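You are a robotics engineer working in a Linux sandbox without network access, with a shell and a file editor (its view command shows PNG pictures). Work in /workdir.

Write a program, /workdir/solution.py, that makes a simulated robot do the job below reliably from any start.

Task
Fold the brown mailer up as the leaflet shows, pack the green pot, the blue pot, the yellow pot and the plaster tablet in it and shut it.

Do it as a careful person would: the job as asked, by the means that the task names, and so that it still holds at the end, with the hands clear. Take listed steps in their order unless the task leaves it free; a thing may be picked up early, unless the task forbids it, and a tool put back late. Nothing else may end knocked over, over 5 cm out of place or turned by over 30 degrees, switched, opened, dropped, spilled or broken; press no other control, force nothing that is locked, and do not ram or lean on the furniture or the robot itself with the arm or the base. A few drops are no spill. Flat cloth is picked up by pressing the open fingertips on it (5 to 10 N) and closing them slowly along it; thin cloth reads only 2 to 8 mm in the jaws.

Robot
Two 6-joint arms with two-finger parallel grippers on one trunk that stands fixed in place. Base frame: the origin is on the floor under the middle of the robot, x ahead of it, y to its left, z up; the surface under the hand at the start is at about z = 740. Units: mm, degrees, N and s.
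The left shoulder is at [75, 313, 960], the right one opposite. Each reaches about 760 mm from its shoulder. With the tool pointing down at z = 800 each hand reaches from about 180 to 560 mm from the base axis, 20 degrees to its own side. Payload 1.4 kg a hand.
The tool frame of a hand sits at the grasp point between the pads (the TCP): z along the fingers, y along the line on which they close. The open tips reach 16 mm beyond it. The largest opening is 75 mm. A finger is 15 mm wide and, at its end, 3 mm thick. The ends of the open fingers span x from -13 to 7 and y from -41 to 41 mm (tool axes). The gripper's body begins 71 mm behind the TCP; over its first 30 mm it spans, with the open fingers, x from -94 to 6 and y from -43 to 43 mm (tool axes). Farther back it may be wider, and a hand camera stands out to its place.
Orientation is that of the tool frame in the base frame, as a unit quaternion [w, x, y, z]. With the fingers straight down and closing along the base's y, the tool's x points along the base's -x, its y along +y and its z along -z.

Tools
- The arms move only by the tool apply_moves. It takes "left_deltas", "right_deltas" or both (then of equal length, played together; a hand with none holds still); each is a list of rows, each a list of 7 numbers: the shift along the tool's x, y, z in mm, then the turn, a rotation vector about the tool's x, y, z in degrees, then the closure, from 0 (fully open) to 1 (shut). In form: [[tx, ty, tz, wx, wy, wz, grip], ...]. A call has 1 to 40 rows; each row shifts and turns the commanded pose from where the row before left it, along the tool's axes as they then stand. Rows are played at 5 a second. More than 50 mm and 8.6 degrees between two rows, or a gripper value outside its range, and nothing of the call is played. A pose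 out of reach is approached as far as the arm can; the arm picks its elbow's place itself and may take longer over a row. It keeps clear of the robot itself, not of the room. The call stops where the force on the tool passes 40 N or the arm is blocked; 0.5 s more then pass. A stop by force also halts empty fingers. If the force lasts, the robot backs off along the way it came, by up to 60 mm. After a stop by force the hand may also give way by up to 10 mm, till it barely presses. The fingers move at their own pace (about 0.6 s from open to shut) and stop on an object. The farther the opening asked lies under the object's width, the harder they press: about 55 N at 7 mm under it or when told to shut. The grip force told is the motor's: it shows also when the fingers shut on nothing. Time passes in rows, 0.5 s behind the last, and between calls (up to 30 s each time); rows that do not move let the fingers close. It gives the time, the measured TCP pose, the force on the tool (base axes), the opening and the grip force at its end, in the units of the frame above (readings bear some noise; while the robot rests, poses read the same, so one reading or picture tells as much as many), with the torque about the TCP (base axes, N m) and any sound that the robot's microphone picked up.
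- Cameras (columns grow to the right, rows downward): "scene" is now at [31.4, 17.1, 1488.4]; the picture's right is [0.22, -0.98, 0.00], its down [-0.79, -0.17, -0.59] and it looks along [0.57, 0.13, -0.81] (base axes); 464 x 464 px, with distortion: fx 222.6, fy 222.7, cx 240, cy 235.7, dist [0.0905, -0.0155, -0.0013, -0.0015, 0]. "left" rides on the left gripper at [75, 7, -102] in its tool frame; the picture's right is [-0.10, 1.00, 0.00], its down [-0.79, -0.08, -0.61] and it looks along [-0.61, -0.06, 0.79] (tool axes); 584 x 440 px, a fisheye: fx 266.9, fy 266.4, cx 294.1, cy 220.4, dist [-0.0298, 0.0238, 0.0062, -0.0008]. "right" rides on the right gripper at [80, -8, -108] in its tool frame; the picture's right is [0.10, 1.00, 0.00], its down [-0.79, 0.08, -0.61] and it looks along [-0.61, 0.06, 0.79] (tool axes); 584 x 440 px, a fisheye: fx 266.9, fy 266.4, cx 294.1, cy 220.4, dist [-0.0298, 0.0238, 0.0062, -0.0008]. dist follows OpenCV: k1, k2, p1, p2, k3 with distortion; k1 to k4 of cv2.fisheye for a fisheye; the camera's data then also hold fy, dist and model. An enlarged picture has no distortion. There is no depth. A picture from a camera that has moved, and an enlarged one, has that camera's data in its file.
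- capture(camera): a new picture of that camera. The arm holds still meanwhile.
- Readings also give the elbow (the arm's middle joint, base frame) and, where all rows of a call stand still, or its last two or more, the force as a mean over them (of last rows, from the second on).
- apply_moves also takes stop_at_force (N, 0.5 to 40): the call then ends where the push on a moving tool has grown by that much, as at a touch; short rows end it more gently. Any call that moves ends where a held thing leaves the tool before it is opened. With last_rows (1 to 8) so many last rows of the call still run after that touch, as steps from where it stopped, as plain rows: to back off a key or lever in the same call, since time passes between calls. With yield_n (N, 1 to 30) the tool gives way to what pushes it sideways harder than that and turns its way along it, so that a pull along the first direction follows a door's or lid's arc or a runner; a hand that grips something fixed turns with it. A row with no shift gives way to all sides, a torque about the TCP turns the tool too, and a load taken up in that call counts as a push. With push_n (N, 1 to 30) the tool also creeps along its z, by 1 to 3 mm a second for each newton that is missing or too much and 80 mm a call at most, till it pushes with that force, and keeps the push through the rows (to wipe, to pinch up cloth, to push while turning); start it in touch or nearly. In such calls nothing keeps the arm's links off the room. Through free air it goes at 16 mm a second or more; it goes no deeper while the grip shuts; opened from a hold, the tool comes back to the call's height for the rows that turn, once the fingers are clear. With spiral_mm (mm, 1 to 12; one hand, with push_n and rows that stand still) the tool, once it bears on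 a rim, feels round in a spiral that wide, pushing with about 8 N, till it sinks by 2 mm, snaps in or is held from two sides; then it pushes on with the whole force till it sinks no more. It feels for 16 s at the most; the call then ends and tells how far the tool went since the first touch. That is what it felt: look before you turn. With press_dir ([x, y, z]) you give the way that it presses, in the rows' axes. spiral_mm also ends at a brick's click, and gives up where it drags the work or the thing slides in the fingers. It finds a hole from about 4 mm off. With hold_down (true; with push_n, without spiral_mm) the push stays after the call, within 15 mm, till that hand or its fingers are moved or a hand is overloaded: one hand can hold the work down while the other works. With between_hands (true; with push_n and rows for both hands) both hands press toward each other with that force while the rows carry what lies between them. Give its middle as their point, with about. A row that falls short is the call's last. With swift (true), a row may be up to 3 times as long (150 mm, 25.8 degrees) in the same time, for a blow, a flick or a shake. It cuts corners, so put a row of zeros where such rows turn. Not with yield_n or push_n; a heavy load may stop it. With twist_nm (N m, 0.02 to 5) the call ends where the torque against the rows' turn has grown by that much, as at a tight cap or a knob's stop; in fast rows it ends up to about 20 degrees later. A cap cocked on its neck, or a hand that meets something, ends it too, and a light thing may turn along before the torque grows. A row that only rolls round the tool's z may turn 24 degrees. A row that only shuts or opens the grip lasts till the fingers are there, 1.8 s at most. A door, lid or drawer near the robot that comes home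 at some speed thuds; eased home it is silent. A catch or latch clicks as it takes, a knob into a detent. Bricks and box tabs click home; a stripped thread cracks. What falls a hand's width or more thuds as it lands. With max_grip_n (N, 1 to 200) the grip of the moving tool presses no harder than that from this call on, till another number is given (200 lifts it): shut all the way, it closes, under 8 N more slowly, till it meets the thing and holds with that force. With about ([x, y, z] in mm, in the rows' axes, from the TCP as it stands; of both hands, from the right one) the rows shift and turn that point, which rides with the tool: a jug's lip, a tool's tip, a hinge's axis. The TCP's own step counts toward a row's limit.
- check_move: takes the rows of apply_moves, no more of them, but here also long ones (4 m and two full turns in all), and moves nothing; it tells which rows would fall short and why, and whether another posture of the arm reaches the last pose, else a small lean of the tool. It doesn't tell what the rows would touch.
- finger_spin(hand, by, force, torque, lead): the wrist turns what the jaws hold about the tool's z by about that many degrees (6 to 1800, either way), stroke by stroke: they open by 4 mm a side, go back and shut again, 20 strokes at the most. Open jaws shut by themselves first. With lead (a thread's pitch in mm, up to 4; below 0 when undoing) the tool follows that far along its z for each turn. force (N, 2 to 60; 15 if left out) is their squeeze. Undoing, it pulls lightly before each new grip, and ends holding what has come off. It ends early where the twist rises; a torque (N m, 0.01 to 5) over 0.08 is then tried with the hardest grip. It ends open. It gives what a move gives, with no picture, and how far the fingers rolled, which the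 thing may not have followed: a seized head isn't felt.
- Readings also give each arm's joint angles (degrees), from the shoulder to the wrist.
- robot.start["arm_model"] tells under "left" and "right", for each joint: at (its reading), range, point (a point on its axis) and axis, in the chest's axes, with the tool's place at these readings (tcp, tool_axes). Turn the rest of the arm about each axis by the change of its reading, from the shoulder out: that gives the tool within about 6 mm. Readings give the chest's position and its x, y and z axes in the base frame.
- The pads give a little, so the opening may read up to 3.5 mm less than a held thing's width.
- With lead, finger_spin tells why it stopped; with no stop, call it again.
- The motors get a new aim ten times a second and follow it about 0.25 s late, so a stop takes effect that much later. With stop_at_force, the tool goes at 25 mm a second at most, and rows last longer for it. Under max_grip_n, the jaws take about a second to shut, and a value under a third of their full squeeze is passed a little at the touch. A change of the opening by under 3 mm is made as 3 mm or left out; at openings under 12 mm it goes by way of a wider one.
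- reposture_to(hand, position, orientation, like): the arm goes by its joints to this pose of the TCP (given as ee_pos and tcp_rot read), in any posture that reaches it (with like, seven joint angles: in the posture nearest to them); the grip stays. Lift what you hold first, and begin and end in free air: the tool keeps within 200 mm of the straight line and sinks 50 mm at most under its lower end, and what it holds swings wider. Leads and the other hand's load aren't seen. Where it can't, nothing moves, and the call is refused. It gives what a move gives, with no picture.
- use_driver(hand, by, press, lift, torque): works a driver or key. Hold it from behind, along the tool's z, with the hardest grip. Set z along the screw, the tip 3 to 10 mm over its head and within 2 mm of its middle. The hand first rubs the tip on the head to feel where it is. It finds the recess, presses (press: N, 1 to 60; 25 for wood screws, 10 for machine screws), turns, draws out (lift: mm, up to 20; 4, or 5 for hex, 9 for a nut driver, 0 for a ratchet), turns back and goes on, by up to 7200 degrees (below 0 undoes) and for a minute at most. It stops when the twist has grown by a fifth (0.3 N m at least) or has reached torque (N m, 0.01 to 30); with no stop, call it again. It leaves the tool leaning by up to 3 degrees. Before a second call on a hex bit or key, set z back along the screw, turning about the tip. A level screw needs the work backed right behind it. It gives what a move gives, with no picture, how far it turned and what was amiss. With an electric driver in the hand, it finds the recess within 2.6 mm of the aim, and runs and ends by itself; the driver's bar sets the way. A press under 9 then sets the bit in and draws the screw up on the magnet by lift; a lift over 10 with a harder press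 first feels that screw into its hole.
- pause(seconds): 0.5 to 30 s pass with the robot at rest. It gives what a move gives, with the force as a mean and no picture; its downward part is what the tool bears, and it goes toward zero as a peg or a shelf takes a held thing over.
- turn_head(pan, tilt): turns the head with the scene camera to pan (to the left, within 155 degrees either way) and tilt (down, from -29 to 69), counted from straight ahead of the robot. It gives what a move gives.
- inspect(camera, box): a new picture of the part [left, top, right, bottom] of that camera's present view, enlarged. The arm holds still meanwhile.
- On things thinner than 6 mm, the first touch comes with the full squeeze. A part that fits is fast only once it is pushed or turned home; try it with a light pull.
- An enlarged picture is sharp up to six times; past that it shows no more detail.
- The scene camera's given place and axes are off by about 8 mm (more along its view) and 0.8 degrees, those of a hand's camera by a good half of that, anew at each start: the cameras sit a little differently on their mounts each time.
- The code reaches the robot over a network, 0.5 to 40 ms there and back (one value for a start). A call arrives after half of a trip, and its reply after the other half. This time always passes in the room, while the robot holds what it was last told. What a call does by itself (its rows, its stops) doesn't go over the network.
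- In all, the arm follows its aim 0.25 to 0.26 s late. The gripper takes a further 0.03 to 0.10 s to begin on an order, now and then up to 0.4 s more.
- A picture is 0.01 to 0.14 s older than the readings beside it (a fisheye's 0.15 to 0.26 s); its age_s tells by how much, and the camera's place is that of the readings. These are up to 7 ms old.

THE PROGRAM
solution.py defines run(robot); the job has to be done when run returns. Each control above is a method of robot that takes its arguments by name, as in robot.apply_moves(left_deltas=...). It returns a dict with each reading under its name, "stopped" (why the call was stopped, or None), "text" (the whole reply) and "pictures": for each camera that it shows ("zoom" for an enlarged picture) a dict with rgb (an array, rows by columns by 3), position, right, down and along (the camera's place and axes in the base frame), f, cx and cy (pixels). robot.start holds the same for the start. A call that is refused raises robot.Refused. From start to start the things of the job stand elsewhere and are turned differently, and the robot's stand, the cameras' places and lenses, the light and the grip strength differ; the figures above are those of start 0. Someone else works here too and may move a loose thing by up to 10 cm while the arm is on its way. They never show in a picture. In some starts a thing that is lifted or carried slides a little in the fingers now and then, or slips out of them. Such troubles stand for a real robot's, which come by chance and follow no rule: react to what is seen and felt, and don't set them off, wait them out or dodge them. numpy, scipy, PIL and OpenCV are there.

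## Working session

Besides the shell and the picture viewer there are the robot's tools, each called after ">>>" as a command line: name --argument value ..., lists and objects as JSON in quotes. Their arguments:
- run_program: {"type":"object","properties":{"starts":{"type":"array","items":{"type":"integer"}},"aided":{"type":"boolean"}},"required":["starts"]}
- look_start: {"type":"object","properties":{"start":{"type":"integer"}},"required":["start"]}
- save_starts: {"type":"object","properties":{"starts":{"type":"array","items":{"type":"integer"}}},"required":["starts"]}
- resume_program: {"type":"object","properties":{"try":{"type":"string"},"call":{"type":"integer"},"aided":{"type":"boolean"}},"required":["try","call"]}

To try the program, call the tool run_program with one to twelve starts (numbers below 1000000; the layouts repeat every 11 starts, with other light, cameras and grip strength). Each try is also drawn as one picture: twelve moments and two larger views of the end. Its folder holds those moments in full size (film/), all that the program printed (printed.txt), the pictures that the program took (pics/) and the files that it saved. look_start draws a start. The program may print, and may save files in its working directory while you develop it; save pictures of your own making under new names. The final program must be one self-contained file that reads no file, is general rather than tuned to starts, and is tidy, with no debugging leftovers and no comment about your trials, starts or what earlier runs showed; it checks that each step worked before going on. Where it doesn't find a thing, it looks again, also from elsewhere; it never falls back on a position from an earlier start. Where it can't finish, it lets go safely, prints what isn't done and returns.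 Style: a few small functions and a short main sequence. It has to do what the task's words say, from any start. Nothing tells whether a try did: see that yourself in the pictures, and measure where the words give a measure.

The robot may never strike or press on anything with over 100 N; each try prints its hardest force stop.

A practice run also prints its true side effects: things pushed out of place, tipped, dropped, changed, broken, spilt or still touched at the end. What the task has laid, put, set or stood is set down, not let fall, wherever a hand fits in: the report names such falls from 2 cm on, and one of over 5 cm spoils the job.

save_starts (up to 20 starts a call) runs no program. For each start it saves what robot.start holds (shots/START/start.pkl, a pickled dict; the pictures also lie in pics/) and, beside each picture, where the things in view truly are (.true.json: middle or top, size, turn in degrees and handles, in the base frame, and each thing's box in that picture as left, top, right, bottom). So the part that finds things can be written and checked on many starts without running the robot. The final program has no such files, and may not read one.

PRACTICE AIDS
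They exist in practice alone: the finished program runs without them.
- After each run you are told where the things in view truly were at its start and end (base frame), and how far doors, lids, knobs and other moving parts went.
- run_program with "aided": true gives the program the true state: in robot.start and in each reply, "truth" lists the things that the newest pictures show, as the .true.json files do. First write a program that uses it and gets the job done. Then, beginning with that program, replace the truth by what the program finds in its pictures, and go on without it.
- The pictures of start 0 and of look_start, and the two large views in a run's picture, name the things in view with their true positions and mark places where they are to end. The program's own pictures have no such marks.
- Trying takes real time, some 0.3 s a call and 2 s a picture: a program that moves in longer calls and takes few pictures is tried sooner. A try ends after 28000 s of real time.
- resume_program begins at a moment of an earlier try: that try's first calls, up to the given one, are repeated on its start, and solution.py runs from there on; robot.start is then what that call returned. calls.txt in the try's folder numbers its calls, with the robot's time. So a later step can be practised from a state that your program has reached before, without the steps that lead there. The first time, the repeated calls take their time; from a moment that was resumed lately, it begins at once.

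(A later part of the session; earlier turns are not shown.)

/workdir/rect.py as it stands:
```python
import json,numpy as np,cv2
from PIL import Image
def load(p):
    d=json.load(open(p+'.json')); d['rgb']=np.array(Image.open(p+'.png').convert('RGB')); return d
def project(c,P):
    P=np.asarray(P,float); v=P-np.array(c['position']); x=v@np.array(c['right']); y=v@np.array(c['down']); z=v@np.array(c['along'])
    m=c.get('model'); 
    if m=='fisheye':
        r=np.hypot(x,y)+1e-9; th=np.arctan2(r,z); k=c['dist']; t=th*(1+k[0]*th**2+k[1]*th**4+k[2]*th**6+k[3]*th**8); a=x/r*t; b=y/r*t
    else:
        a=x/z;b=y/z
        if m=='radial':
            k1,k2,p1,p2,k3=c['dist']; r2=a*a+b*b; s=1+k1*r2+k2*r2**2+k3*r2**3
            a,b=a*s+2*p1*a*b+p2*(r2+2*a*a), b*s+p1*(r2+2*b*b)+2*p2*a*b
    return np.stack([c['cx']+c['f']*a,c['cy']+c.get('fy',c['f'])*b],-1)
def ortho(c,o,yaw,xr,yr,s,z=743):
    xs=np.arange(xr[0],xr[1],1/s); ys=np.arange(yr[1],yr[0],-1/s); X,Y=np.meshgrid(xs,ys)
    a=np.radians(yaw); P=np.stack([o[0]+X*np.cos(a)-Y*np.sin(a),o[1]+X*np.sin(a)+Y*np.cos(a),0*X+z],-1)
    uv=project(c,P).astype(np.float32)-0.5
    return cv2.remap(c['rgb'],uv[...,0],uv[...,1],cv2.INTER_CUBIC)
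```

View /workdir/m.png

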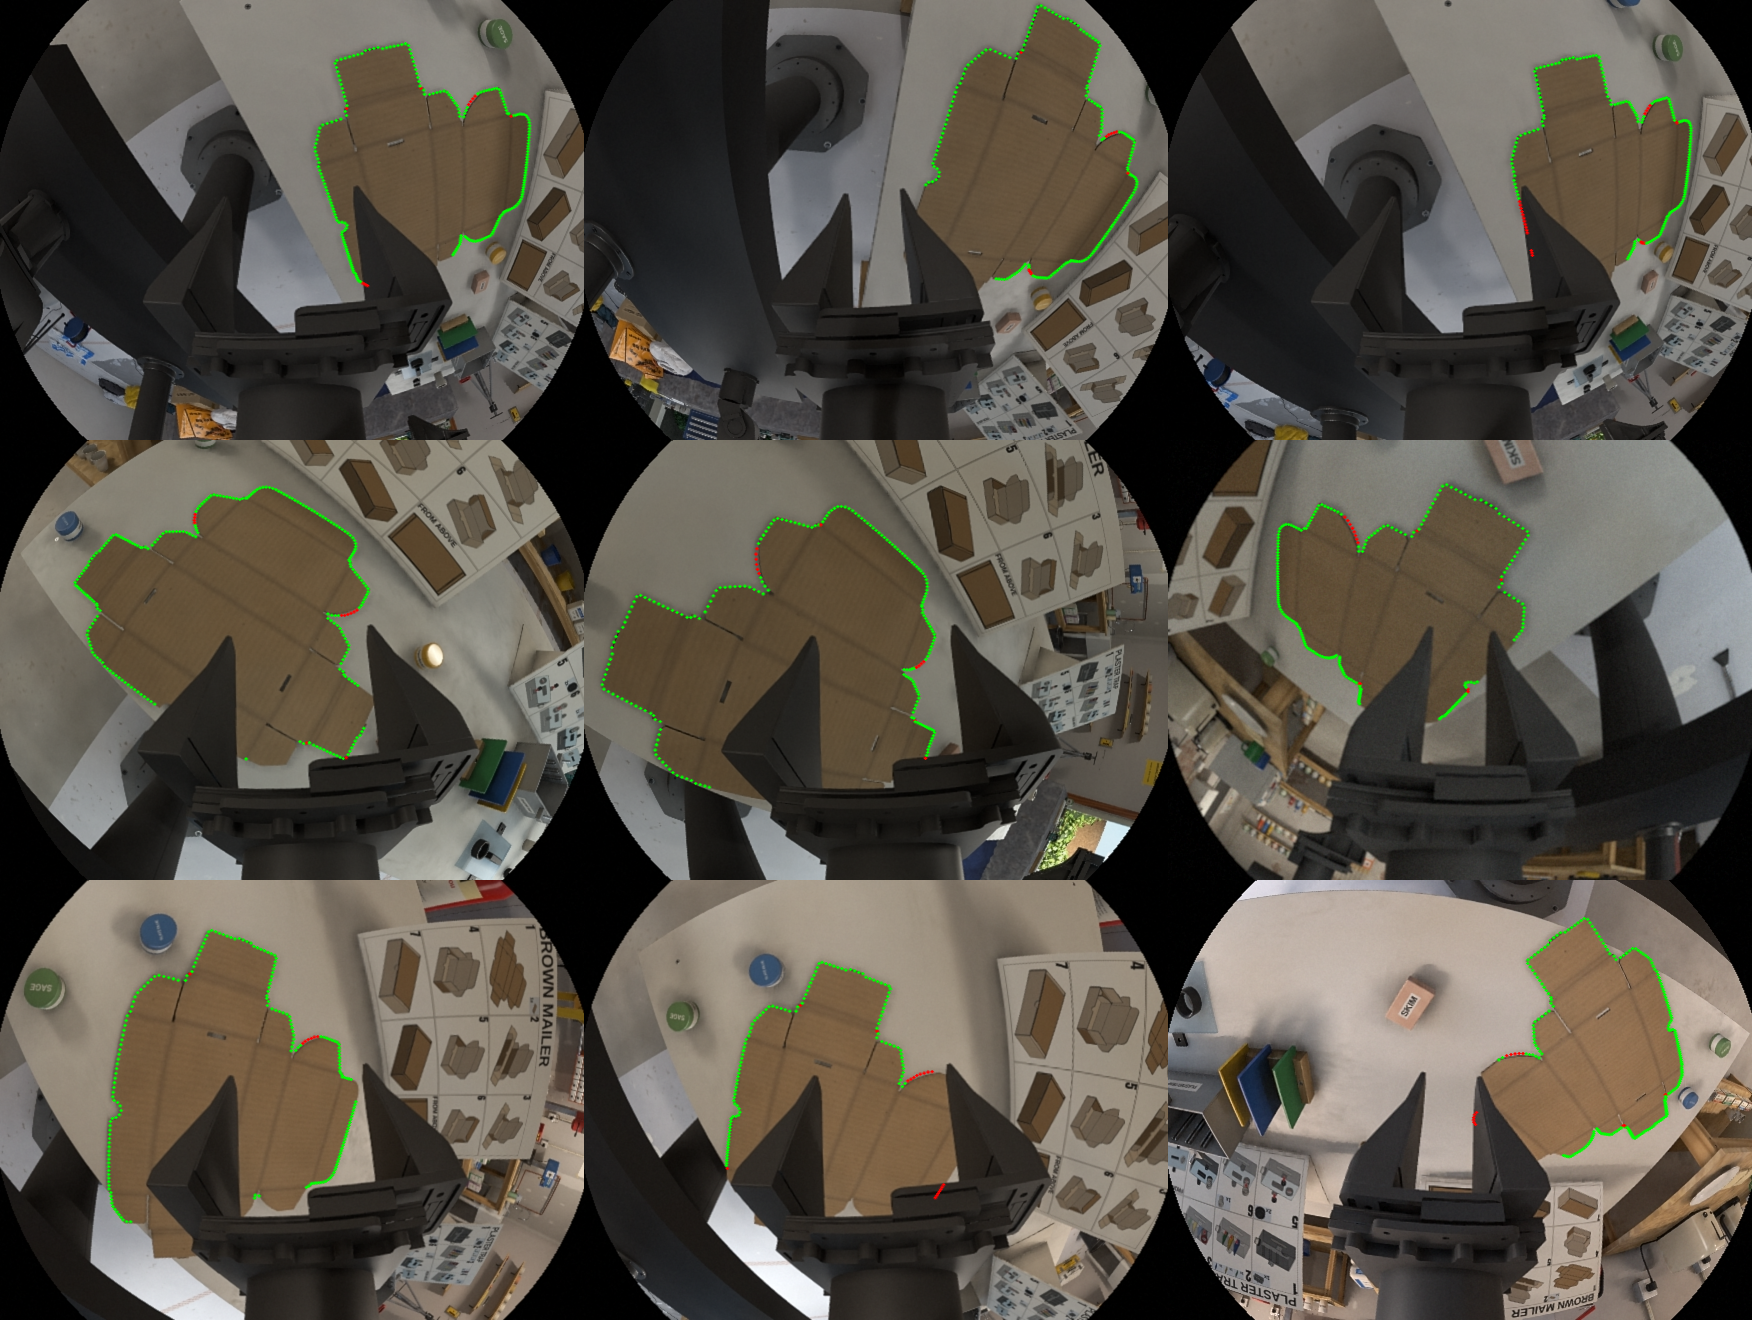

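```bash
cd /workdir; ls; ls src; wc -l src/* s2.py steps.py dev.py lib.py kin.py t2.py; cat src/a_geom.py src/b_card.py src/c_see.py
```

```text
__pycache__
all_scene.png
calib.pkl
camfit.pkl
clear.py
dev.py
dry.py
exp_front.py
guard.pkl
kin.py
last_backup.pkl
last_caught.pkl
last_clickL.pkl
last_clickR.pkl
last_earsL.pkl
last_earsR.pkl
last_earsR2.pkl
last_flap.pkl
last_half.pkl
last_leftup.pkl
last_over.pkl
last_packed.pkl
last_pinchB.pkl
last_pinched.pkl
last_preR.pkl
last_rails.pkl
last_rightup.pkl
last_rollL.pkl
last_rollR.pkl
last_rolled.pkl
last_rolled2.pkl
last_rolledL.pkl
last_seatedR.pkl
last_shut.pkl
last_straight.pkl
last_top.pkl
last_touch.pkl
last_up.pkl
last_vgrip.pkl
last_walls.pkl
last_wingR.pkl
last_wings.pkl
lib.py
log.pkl
m.png
m2.png
model.py
mont.py
old_state_walls.pkl
pics
rect.py
runs
s2.py
shots
showlog.py
solution.py
src
start0
state_backup.pkl
state_caught.pkl
state_clickL.pkl
state_clickR.pkl
state_earsL.pkl
state_earsR.pkl
state_earsR2.pkl
state_flap.pkl
state_flat.pkl
state_half.pkl
state_leftup.pkl
state_over.pkl
state_packed.pkl
state_pinchB.pkl
state_pinched.pkl
state_preR.pkl
state_rails.pkl
state_rightup.pkl
state_rollL.pkl
state_rollR.pkl
state_rolled.pkl
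state_rolled2.pkl
state_rolledL.pkl
state_seatedR.pkl
state_shut.pkl
state_straight.pkl
state_top.pkl
state_touch.pkl
state_up.pkl
state_vgrip.pkl
state_walls.pkl
state_wingR.pkl
state_wings.pkl
steps.py
stiff.pkl
t1.py
t2.py
t3.py
t4.py
a_geom.py
b_card.py
c_see.py
   62 src/a_geom.py
   80 src/b_card.py
  106 src/c_see.py
  240 s2.py
  151 steps.py
  105 dev.py
   68 lib.py
   28 kin.py
   41 t2.py
  881 total
import time

import cv2
import numpy as np
from scipy.spatial.transform import Rotation

L, R = 'left', 'right'
SIGN = {L: -1, R: 1}
OTHER = {L: R, R: L}
X, Y, Z = np.eye(3)


# ---------------------------------------------------------------- geometry

def vec(*a):
    return np.array(a, float).ravel()


def unit(v):
    return v / np.linalg.norm(v, axis=-1, keepdims=True)


def turn(*rotvec):
    """The rotation matrix of a rotation vector in degrees."""
    return cv2.Rodrigues(np.radians(vec(*rotvec)))[0]


def rotvec(Q):
    return np.degrees(Rotation.from_matrix(Q).as_rotvec())


def heading(deg):
    return vec(np.cos(np.radians(deg)), np.sin(np.radians(deg)), 0)


def bearing(v):
    return np.degrees(np.arctan2(v[1], v[0]))


def wrap(deg, period=360):
    return (deg + period / 2) % period - period / 2


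class Pose:
    """A rigid motion; calling it maps points."""

    def __init__(self, p=(0, 0, 0), Q=np.eye(3)):
        self.p, self.Q = vec(*p), Q

    def __call__(self, P):
        return np.asarray(P, float) @ self.Q.T + self.p

    def __matmul__(self, other):
        return Pose(self(other.p), self.Q @ other.Q)

    def inv(self):
        return Pose(-self.Q.T @ self.p, self.Q.T)

    def moved(self, d, about):
        """Shifted by d[:3] and turned by d[3:] about a point."""
        Q = turn(d[3:])
        return Pose(about + Q @ (self.p - about) + d[:3], Q @ self.Q)
from a_geom import *

# ---------------------------------------------------------------- the mailer
# Its frame: origin on the table under the middle of the base, u to the right, v towards the lid, z up.

def both_sides(points):
    return points + [(-u, v) for u, v in points[::-1]]


def make_panels():
    """name: (parent, a point of the hinge, the way out from the hinge, outline in the flat blank)"""
    panels = {
        'base': (None, (0, 0), (0, 0), both_sides([(103.3, -49.2), (103.3, 49)])),
        'front': ('base', (0, -49.2), (0, -1), both_sides([(2, -89), (8, -92), (11, -100), (99.7, -100), (99.7, -49.2)])),
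        'back': ('base', (0, 49), (0, 1), both_sides([(99.7, 49), (99.7, 100.3)])),
        'lid': ('back', (0, 100.3), (0, 1), both_sides([(91.7, 100.3), (91.7, 194.4)])),
        'flap': ('lid', (0, 194.4), (0, 1), both_sides([(87, 194.4), (87, 219), (84, 229), (77, 236), (67, 239)]))}
    ear = [(99.7, 51), (140, 51), (144.5, 55), (144.5, 82), (120, 97), (99.7, 98)]
    for h, s in SIGN.items():
        for name, parent, u, outline in (
                ('front ear', 'front', 99.7, [(u, -v) for u, v in ear]),
                ('back ear', 'back', 99.7, ear),
                ('outer', 'base', 103.3, [(103.3, -50), (154.5, -50), (154.5, 50), (103.3, 50)]),
                ('top', h + ' outer', 154.5, [(154.5, -46), (161.2, -46), (161.2, 46), (154.5, 46)]),
                ('inner', h + ' top', 161.2, [(161.2, -46), (210, -43.5), (210, -10), (212.5, -10),
                                              (212.5, 10), (210, 10), (210, 43.5), (161.2, 46)]),
                ('wing', 'lid', 91.7, [(91.7, 102), (107, 107), (121, 118), (130, 131), (133, 142), (133, 172), (91.7, 188)])):
            panels[f'{h} {name}'] = (parent, (s * u, 0), (s, 0), [(s * a, b) for a, b in outline])
    return panels


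PANELS = make_panels()
NAMES = list(PANELS)
OUTLINES = [np.c_[p[3], np.zeros(len(p[3]))] for p in PANELS.values()]


def make_tables():
    """Which hinges move each panel, a map of the flat blank, and samples of the panels' edges."""
    chain, chart, edges = np.eye(len(NAMES)), np.full((400, 480), 255, np.uint8), []
    for k, (parent, _, _, _) in enumerate(PANELS.values()):
        if parent:
            chain[k] += chain[NAMES.index(parent)]
        P = OUTLINES[k]
        cv2.fillPoly(chart, [np.int32((P[:, :2] + (240, 130)) * 8)], k, shift=3)
        sense = np.sign(np.cross(P, np.roll(P, -1, 0))[:, 2].sum())
        for a, b in zip(P, np.roll(P, -1, 0)):
            n = round(np.linalg.norm(b - a) / 5)
            edges += [(k, *(a + (b - a) * (i + .5) / n), *(sense * unit(b - a))) for i in range(n)]
    edges = np.array(edges)
    return chain, chart, edges[:, 0].astype(int), edges[:, 1:4], edges[:, 4:]


CHAIN, CHART, EDGE_PANEL, EDGE_POINT, EDGE_WAY = make_tables()


def panel_at(flat):
    """The index of the panel at points of the flat blank, 255 for none."""
    i = np.clip(np.rint(flat[..., :2] + (240, 130)), 0, (479, 399)).astype(int)
    return CHART[i[..., 1], i[..., 0]]


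EDGE_NEXT = panel_at(EDGE_POINT + 1.6 * np.cross(EDGE_WAY, Z))


class Mailer:
    """Where the mailer lies and how far each hinge is folded."""

    def __init__(self, pose, angles=None):
        self.pose, self.angles = pose, dict(dict.fromkeys(NAMES, 0.), **(angles or {}))

    def copy(self, angles=None):
        return Mailer(self.pose, dict(self.angles, **(angles or {})))

    def panels(self):
        """The pose of each panel: from the flat blank to the room."""
        poses = {}
        for name, (parent, point, way, _) in PANELS.items():
            Q, p = turn(np.cross([*way, 0], Z) * self.angles[name]), vec(*point, 0)
            poses[name] = poses[parent] @ Pose(p - Q @ p, Q) if parent else self.pose @ Pose((0, 0, 1.5))
        return list(poses.values())
from b_card import *

# ---------------------------------------------------------------- pictures

CARD_TINT = vec(.165, .245)       # log(R/G), log(G/B) of the card against white


def sample(image, uv):
    """The image at pixel places (rows of points), nan outside."""
    uv = np.nan_to_num(uv - .5).astype(np.float32)
    return cv2.remap(image, uv[..., 0], uv[..., 1], cv2.INTER_LINEAR, borderValue=(np.nan,) * 4)


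class View:
    """A picture, its camera's pose, and the spheres round the robot's parts that may hide things."""

    def __init__(self, picture, pose=None, spheres=np.zeros((0, 4))):
        self.lens, self.pose, self.spheres = picture, pose or camera_pose(picture), spheres
        x = np.log(cv2.GaussianBlur(picture['rgb'].astype(np.float32), (0, 0), .8) + 6)
        tint = -np.diff(x, axis=2)
        white = tint[::4, ::4][(x[::4, ::4, 1] > np.log(95)) & (np.abs(tint[::4, ::4]).max(2) < .2)]
        self.tint = (tint - (np.median(white, 0) if len(white) else 0)).astype(np.float32)
        self.light = x[..., 1].copy()
        brown = self.tint @ (CARD_TINT / (CARD_TINT @ CARD_TINT))
        stray = np.abs(self.tint @ (unit(CARD_TINT)[::-1] * (1, -1)))
        self.brown = (np.clip(brown, 0, 1.4) * (stray < .07 + .04 * brown) * (brown < 3)).astype(np.float32)
        self.brown[self.light < np.log(15)] = np.nan

    def project(self, P):
        x, y, z = np.moveaxis(self.pose.inv()(P), -1, 0)
        c = self.lens
        if c.get('model') == 'fisheye':
            r = np.hypot(x, y) + 1e-9
            t = np.minimum(np.arctan2(r, z), 1.5)
            k = t * np.polyval([*c['dist'][::-1], 1], t * t) / r
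            a, b = x * k, y * k
        else:
            a, b = x / np.maximum(z, 1), y / np.maximum(z, 1)
            k1, k2, p1, p2, k3 = c.get('dist') or [0] * 5
            rr = a * a + b * b
            k = np.polyval([k3, k2, k1, 1], np.minimum(rr, 3))
            a, b = a * k + 2 * p1 * a * b + p2 * (rr + 2 * a * a), b * k + p1 * (rr + 2 * b * b) + 2 * p2 * a * b
        return np.stack([c['cx'] + c['f'] * a, c['cy'] + c.get('fy', c['f']) * b], -1)

    def hidden(self, P, margin=0):
        """Which points have a part of the robot in front of them."""
        ray, C = P - self.pose.p, self.spheres[:, :3] - self.pose.p
        along = unit(ray) @ C.T
        near = (C * C).sum(1) - along ** 2 < (self.spheres[:, 3] + margin * np.linalg.norm(C, axis=1)) ** 2
        return (near & (along > 0) & (along < np.linalg.norm(ray, axis=1)[:, None] + self.spheres[:, 3])).any(1)


def camera_pose(picture):
    axes = np.array([picture[k] for k in ('right', 'down', 'along')], float).T
    return Pose(picture['position'], Rotation.from_matrix(axes).as_matrix())


def cast(poses, eye, P):
    """For rays from eye through P: the distance at which each meets each panel, inf where it misses."""
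    rays, reach = unit(P - eye), np.full((len(poses), len(P)), np.inf)
    for k, pose in enumerate(poses):
        e, d = pose.inv()(eye), rays @ pose.Q
        t = -e[2] / np.where(np.abs(d[:, 2]) < 1e-6, 1e-6, d[:, 2])
        hit = (t > 0) & (panel_at(e + d * t[:, None]) == k)
        reach[k, hit] = t[hit]
    return reach


def visible_edges(view, poses):
    """The edge samples that the view shows: panel, place, way out, and whether no card lies behind."""
    Q, p = np.array([t.Q for t in poses]), np.array([t.p for t in poses])
    k, eye = EDGE_PANEL, view.pose.p
    P, way = np.einsum('nij,nj->ni', Q[k], EDGE_POINT) + p[k], np.einsum('nij,nj->ni', Q[k], EDGE_WAY)
    normal, ray, far = Q[k, :, 2], unit(P - eye), np.linalg.norm(P - eye, axis=1)
    out = unit(np.cross(way, ray))
    out *= np.sign((out * np.cross(way, normal)).sum(1))[:, None]
    joined = EDGE_NEXT < 255
    flush = joined & (np.abs((Q[EDGE_NEXT % 255, :, 2] * normal).sum(1)) > .9)
    hits = cast(poses, eye, P)
    hits[k, np.arange(len(k))] = np.inf
    shown = ~flush & (hits.min(0) > far - 4) & (np.abs((way * ray).sum(1)) < .93)
    k, P, out, normal, joined, far = (a[shown] for a in (k, P, out, normal, joined, far))
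    P = P + out * np.where(joined, 1.5, 1.5 * np.abs((out * normal).sum(1)))[:, None]
    free = np.isinf(np.minimum(cast(poses, eye, P + out * far[:, None] / 200), cast(poses, eye, P + out * far[:, None] / 70)).min(0))
    keep = ~view.hidden(P, .02)
    return k[keep], P[keep], out[keep], free[keep]


def edge_offsets(view, P, out, reach):
    """How many pixels outside each place the card's outline lies, how sure that is, and pixels per mm of shift."""
    uv = view.project(P)
    slope = np.stack([view.project(P + d) - uv for d in np.eye(3)], -1)
    ray = unit(P - view.pose.p)
    along = unit(np.einsum('nij,nj->ni', slope, np.cross(out, ray)))
    normal = along[:, ::-1] * (1, -1)
    normal *= np.sign((normal * np.einsum('nij,nj->ni', slope, out)).sum(1))[:, None]
    steps = np.arange(-reach - 3, reach + 4)
    line = uv[:, None] + normal[:, None] * steps[:, None]
    b = sum(sample(view.brown, line + along[:, None] * d) for d in (-1.2, 1.2)) / 2
    inside, outside = (b[:, :-6] + b[:, 1:-5] + b[:, 2:-4]) / 3, (b[:, 4:-2] + b[:, 5:-1] + b[:, 6:]) / 3
    fall = np.nan_to_num((inside - outside) * (outside < .6))
    best, rows = np.argmax(fall - .3 * np.abs(steps[3:-3]) / reach, 1), np.arange(len(P))
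    window = b[rows[:, None], best[:, None] + np.arange(7)]
    high, low = window[:, :2].mean(1)[:, None], window[:, 5:].mean(1)[:, None]
    part = np.clip((window[:, 1:6] - low) / np.maximum(high - low, .1), 0, 1).sum(1)
    return np.nan_to_num(best - reach + part - 2.5), np.clip(fall[rows, best] / .3 - 1, 0, 1), np.einsum('ni,nij->nj', normal, slope)
```

```bash
cd /workdir; cat t2.py; cat solution.py; cat kin.py; cat lib.py
```

```text
import sys; sys.path.insert(0,'src')
from c_see import *
import pickle,json
from kin import Kin
np.set_printoptions(precision=1,suppress=True,linewidth=200)
def own(tool,w):
    S=[]
    for z,x0,t in[(14,-4,3),(6,-10,5),(-4,-18,8),(-16,-30,12),(-30,-50,18),(-46,-85,25),(-62,-94,25)]:
        for x in np.arange(6-t/2,x0,-max(t,4)):
            for s in(-1,1): S.append([*tool([x,s*(w/2+t/2),z]),t/2+3])
    for x in(-10,-45,-80):
        for y in(-35,0,35): S.append([*tool([x,y,-80]),25])
    return np.array(S)
def fitcam(v,m,piv,sched=(30,24,16,10,6,4,3,3,3)):
    poses=m.panels(); d0=np.zeros(6); P0=v.pose; S0=v.spheres.copy(); sig=np.array([15,15,15,4,4,4.])
    for reach in sched:
        k,P,out,free=visible_edges(v,poses); P,out=P[free],out[free]
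        if len(P)<20: return None
        r,w0,g=edge_offsets(v,P,out,reach); J=-np.c_[g,np.radians(np.cross(P-piv,g))]; d=np.zeros(6)
        for it in range(4):
            e=r-J@d; w=w0/(1+(e/(max(.7,reach/3/(it+1))))**2)**2; H=J.T@(J*w[:,None])/4+np.diag(sig**-2); d=np.linalg.solve(H,J.T@(w*r)/4-d0/sig**2)
        d0+=d; v.pose=P0.moved(d0,piv); v.spheres[:,:3]=(v.pose@P0.inv())(S0[:,:3])
    e=r-J@d; good=(w0>.5)&(abs(e)<1.5)
    return d0,H,good.sum(),len(P),np.std(e[good]),(P,out,e,w0)
if __name__=='__main__':
  res=[]; ims=[]
  for s in(0,1,8):
    st,out=pickle.load(open(f'runs/068_start{s}/calib.pkl','rb')); t=[t for t in st['truth'] if t['name']=='brown mailer'][0]
    m=Mailer(Pose((*t['centre'][:2],740),turn(0,0,t['yaw']))); print(t)
    for i,(h,r,q) in enumerate(out[:32]):
        c0=st['pictures'][h]; qq=st[h+'_tcp_rot']; T0=Pose(st[h+'_ee_pos'],Rotation.from_quat([*qq[1:],qq[0]]).as_matrix()); mount=T0.inv()@camera_pose(c0)
        pic=r['pictures'][h]; T=camera_pose(pic)@mount.inv(); w=75 if i%4 else 30; v=View(pic,spheres=own(T,w)); t0=time.time()
        f=fitcam(v,m,T.p)
        if f is None: continue
        d,H,ng,n,sd,(P,o,e,w0)=f; q1=Kin(st,h).ik(T.p,T.Q,q)[0]
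        print(s,h,i,d,'tool',T.Q.T@d[:3],T.Q.T@d[3:],ng,n,round(sd,2),round(time.time()-t0,2)); res.append((s,h,i,q1,q,T,mount,v.pose,H,ng,n,P,o,e,w0,m.pose))
        im=pic['rgb'].copy()
        for u,ee,ww in zip(v.project(P),e,w0): cv2.circle(im,tuple(np.int32((u-.5)*16)),16,(0,255,0) if ww>.5 and abs(ee)<1.5 else (255,0,0),-1,cv2.LINE_AA,4)
        ims.append(im)
  pickle.dump(res,open('camfit.pkl','wb'))
  cv2.imwrite('m.png',np.vstack([np.hstack(ims[i:i+21:7]) for i in(1,34,66)])[...,::-1])
import sys,os; sys.path.insert(0,'/workdir')
from s2 import *
import dev,time
from dry import hand
def run(robot):
    t0=time.time(); b=Dev(robot); M=b.M or Frame(420,60,-90); b.setM(BASE); rng=np.random.default_rng(1); out=[]; st=robot.start
    b.M=BASE; c=M(0,30,0)
    home(b,R); home(b,L)
    for h in(L,R):
        cam=st['pictures'][h]; Rt=b.rot(h); cp=Rt.T@(np.array(cam['position'])-b.pos(h)); ax=Rt.T@np.array(cam['along']); n=0
        while n<16:
            P=c+np.r_[rng.normal(0,35,2),0]; d=P[:2]-[60,-300*SG[h]]; az=np.degrees(np.arctan2(d[1],d[0]))
            Q=tool(sph(rng.uniform(0,50),az+rng.uniform(-80,80)),spin(az+180))@rv([0,0,rng.uniform(-105,105)])
            a=Q@ax
            if a[2]>-.6: continue
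            p=P-a*rng.uniform(260,360)-Q@cp; H=hand(p,Q,75)
            if H[:,2].min()<830 or H[:,0].max()>560: continue
            q,e_,m=b.k[h].ik(p,Q,b.q(h))
            if e_>1 or m<6 or p[0]<230 or p[1]*SG[h]>130: continue
            q0=b.q(h)
            if min(hand(*b.k[h].fk(q0+(q-q0)*t)[:2],75)[:,2].min() for t in np.linspace(0,1,9))<815: continue
            b.goj(h,p,Q,0. if n%4 else .6); time.sleep(.3); r=robot.capture(camera=h); n+=1
            out.append((h,{k:v for k,v in r.items() if k!='text'},q))
        home(b,h)
    r=robot.capture(camera='scene'); out.append(('scene',r,None))
    pickle.dump((st,out),open('calib.pkl','wb')); print('real',time.time()-t0, time.strftime('%X'))
import numpy as np,pickle
from scipy.spatial.transform import Rotation as Ro
J=[0,1,3,4,5,6]
def rot(a,t):
    K=np.array([[0,-a[2],a[1]],[a[2],0,-a[0]],[-a[1],a[0],0]]); return np.eye(3)+np.sin(t)*K+(1-np.cos(t))*K@K
class Kin:
    def __init__(s,start,h):
        m=start['arm_model'][h]; c=np.array(start['chest position'])
        s.q0=np.array(m['at'])[J]; s.pt=np.array(m['point'])[J]+c; s.ax=np.array(m['axis'])[J]; s.ax/=np.linalg.norm(s.ax,axis=1)[:,None]
        s.lim=np.array(m['range'])[J]; s.tcp=np.array(m['tcp'])+c; s.R0=Ro.from_matrix(np.array(m['tool_axes']).T).as_matrix()
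    def fk(s,q):
        R=np.eye(3);t=np.zeros(3);pts=[];axs=[]
        for i in range(6):
            pts.append(R@s.pt[i]+t); axs.append(R@s.ax[i])
            Q=rot(s.ax[i],np.radians(q[i]-s.q0[i])); t=t+R@(s.pt[i]-Q@s.pt[i]); R=R@Q
        return R@s.tcp+t,R@s.R0,np.array(pts),np.array(axs)
    def jac(s,q):
        p,R,pts,axs=s.fk(q); return np.vstack([np.cross(axs,p-pts).T,axs.T])
    def ik(s,p,R,q=None,n=60):
        q=np.array([20,35,80,50,90,0.]) if q is None else np.array(q,float)
        for i in range(n):
            a,A,pts,axs=s.fk(q); e=np.r_[p-a,200*Ro.from_matrix(R@A.T).as_rotvec()]
            if np.linalg.norm(e)<0.05: break
            Jm=np.vstack([np.cross(axs,a-pts).T,200*axs.T])
            d=np.degrees(np.linalg.solve(Jm.T@Jm+25*np.eye(6),Jm.T@e)); q=q+d*min(1,20/np.abs(d).max())
            q[:5]=np.clip(q[:5],s.lim[:5,0],s.lim[:5,1])
        q[5]=(q[5]+180)%360-180
        return q,np.linalg.norm(e),np.minimum(q-s.lim[:,0],s.lim[:,1]-q).min()
import numpy as np, time, pickle, os
from scipy.spatial.transform import Rotation as Ro
np.set_printoptions(precision=1,suppress=True,linewidth=200)
def quat(q): return Ro.from_quat([q[1],q[2],q[3],q[0]]).as_matrix()
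def rv(v): return Ro.from_rotvec(np.radians(v)).as_matrix()
def logr(R): return np.degrees(Ro.from_matrix(R).as_rotvec())
DOWN=np.diag([-1.,1,-1])
class Halt(Exception): pass
class Bot:
    def __init__(s,robot):
        s.r=robot; s.last=robot.start
        s.p={h:np.array(s.last[h+'_ee_pos'],float) for h in ('left','right')}
        s.R={h:quat(s.last[h+'_tcp_rot']) for h in s.p}
        s.g={h:0. for h in s.p}
        from kin import Kin
        st=pickle.load(open('/workdir/shots/0/start.pkl','rb')); s.k={h:Kin(st,h) for h in s.p}
    def q(s,h): return np.array(s.last[h+'_joint angles'])[[0,1,3,4,5,6]]
    def goj(s,h,p,R,g=None,**kw):
        g=s.g[h] if g is None else g; k=s.k[h]
        q0=k.ik(s.p[h],s.R[h],s.q(h))[0]; q1,e,m=k.ik(np.array(p,float),R,q0)
        assert e<1 and m>0,(q1,e,m)
        n=int(np.abs(q1-q0).max()/5)+1
        way=[(*k.fk(q0+(q1-q0)*i/n)[:2],g) for i in range(1,n)]+[(np.array(p,float),R,g)]
        return s.path(h,way,astep=8.5,**kw)
    def path(s,h,way,step=40,astep=7,**kw):
        rows,s.p[h],s.R[h]=s.rows(h,way,step,astep); s.g[h]=way[-1][2]
        for i in range(0,len(rows),40):
            s.last=s.r.apply_moves(**{h+'_deltas':[[float(x) for x in r] for r in rows[i:i+40]]},**kw)
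            if s.last['stopped'] and 'stop_at_force' not in kw: print(s.last['text'][:1200]); s.r.capture(camera='scene'); s.r.capture(camera=h); raise Halt
        s.show(h)
        return s.last
    def pos(s,h): return np.array(s.last[h+'_ee_pos'])
    def rot(s,h): return quat(s.last[h+'_tcp_rot'])
    def rows(s,h,way,step=40,astep=7):
        p,R=s.p[h],s.R[h]; out=[]
        for q,Q,g in way:
            n=int(max(1,np.ceil(np.linalg.norm(q-p)/step),np.ceil(np.linalg.norm(logr(R.T@Q))/astep)))
            w=logr(R.T@Q)/n; d=(q-p)/n
            for i in range(n):
                out.append([*(R.T@d),*w,g]); R=R@rv(w)
            p=q
        return out,p,R
    def go(s,h,p=None,R=None,g=None,step=40,**kw):
        p=s.p[h] if p is None else np.array(p,float); R=s.R[h] if R is None else R; g=s.g[h] if g is None else g
        rows,s.p[h],s.R[h]=s.rows(h,[(p,R,g)],step); s.g[h]=g
        for i in range(0,len(rows),40):
            s.last=s.r.apply_moves(**{h+'_deltas':[[float(x) for x in r] for r in rows[i:i+40]]},**kw)
        s.show(h)
        return s.last
    def show(s,h):
        l=s.last
        print(h,'t',l['clock'],'cmd',s.p[h],'err',s.pos(h)-s.p[h],logr(s.rot(h)@s.R[h].T),'F',np.array(l[h+'_ft_force']),'w',l[h+'_grip_width'],'q',l[h+'_joint angles'],l['stopped'] or '')
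def unit(v): v=np.array(v,float); return v/np.linalg.norm(v)
def tool(z,x):
    z=unit(z); x=np.array(x,float); x=unit(x-z*(x@z)); return np.array([x,np.cross(z,x),z]).T
from rect import project
def zoom(b,cam,P,half,robot=None):
    c=b.r.capture(camera=cam)['pictures'][cam]
    u=np.clip(project(c,P),half,np.array(c['rgb'].shape[1::-1])-half); r=b.r.inspect(camera=cam,box=[float(u[0]-half),float(u[1]-half*c['rgb'].shape[0]/c['rgb'].shape[1]),float(u[0]+half),float(u[1]+half*c['rgb'].shape[0]/c['rgb'].shape[1])]); return r
def angles(r):
    return {t['name'][13:].replace('left ','L').replace('right ','R').replace(' wall',''):t['now'] for t in r.get('truth',[]) if 'now' in t and t['name'].startswith('brown')}
class Frame:
    def __init__(s,x,y,yaw): s.o=np.array([x,y,740.]); s.R=rv([0,0,yaw])
    def __call__(s,*p): return s.o+s.R@np.array(p,float).ravel()
    def tool(s,z,x): return s.R@tool(z,x)
    def inv(s,p): return s.R.T@(p-s.o)
def truthframe(r):
    t=[t for t in r['truth'] if t['name']=='brown mailer'][0]; return Frame(*t['centre'][:2],t['yaw'])
```

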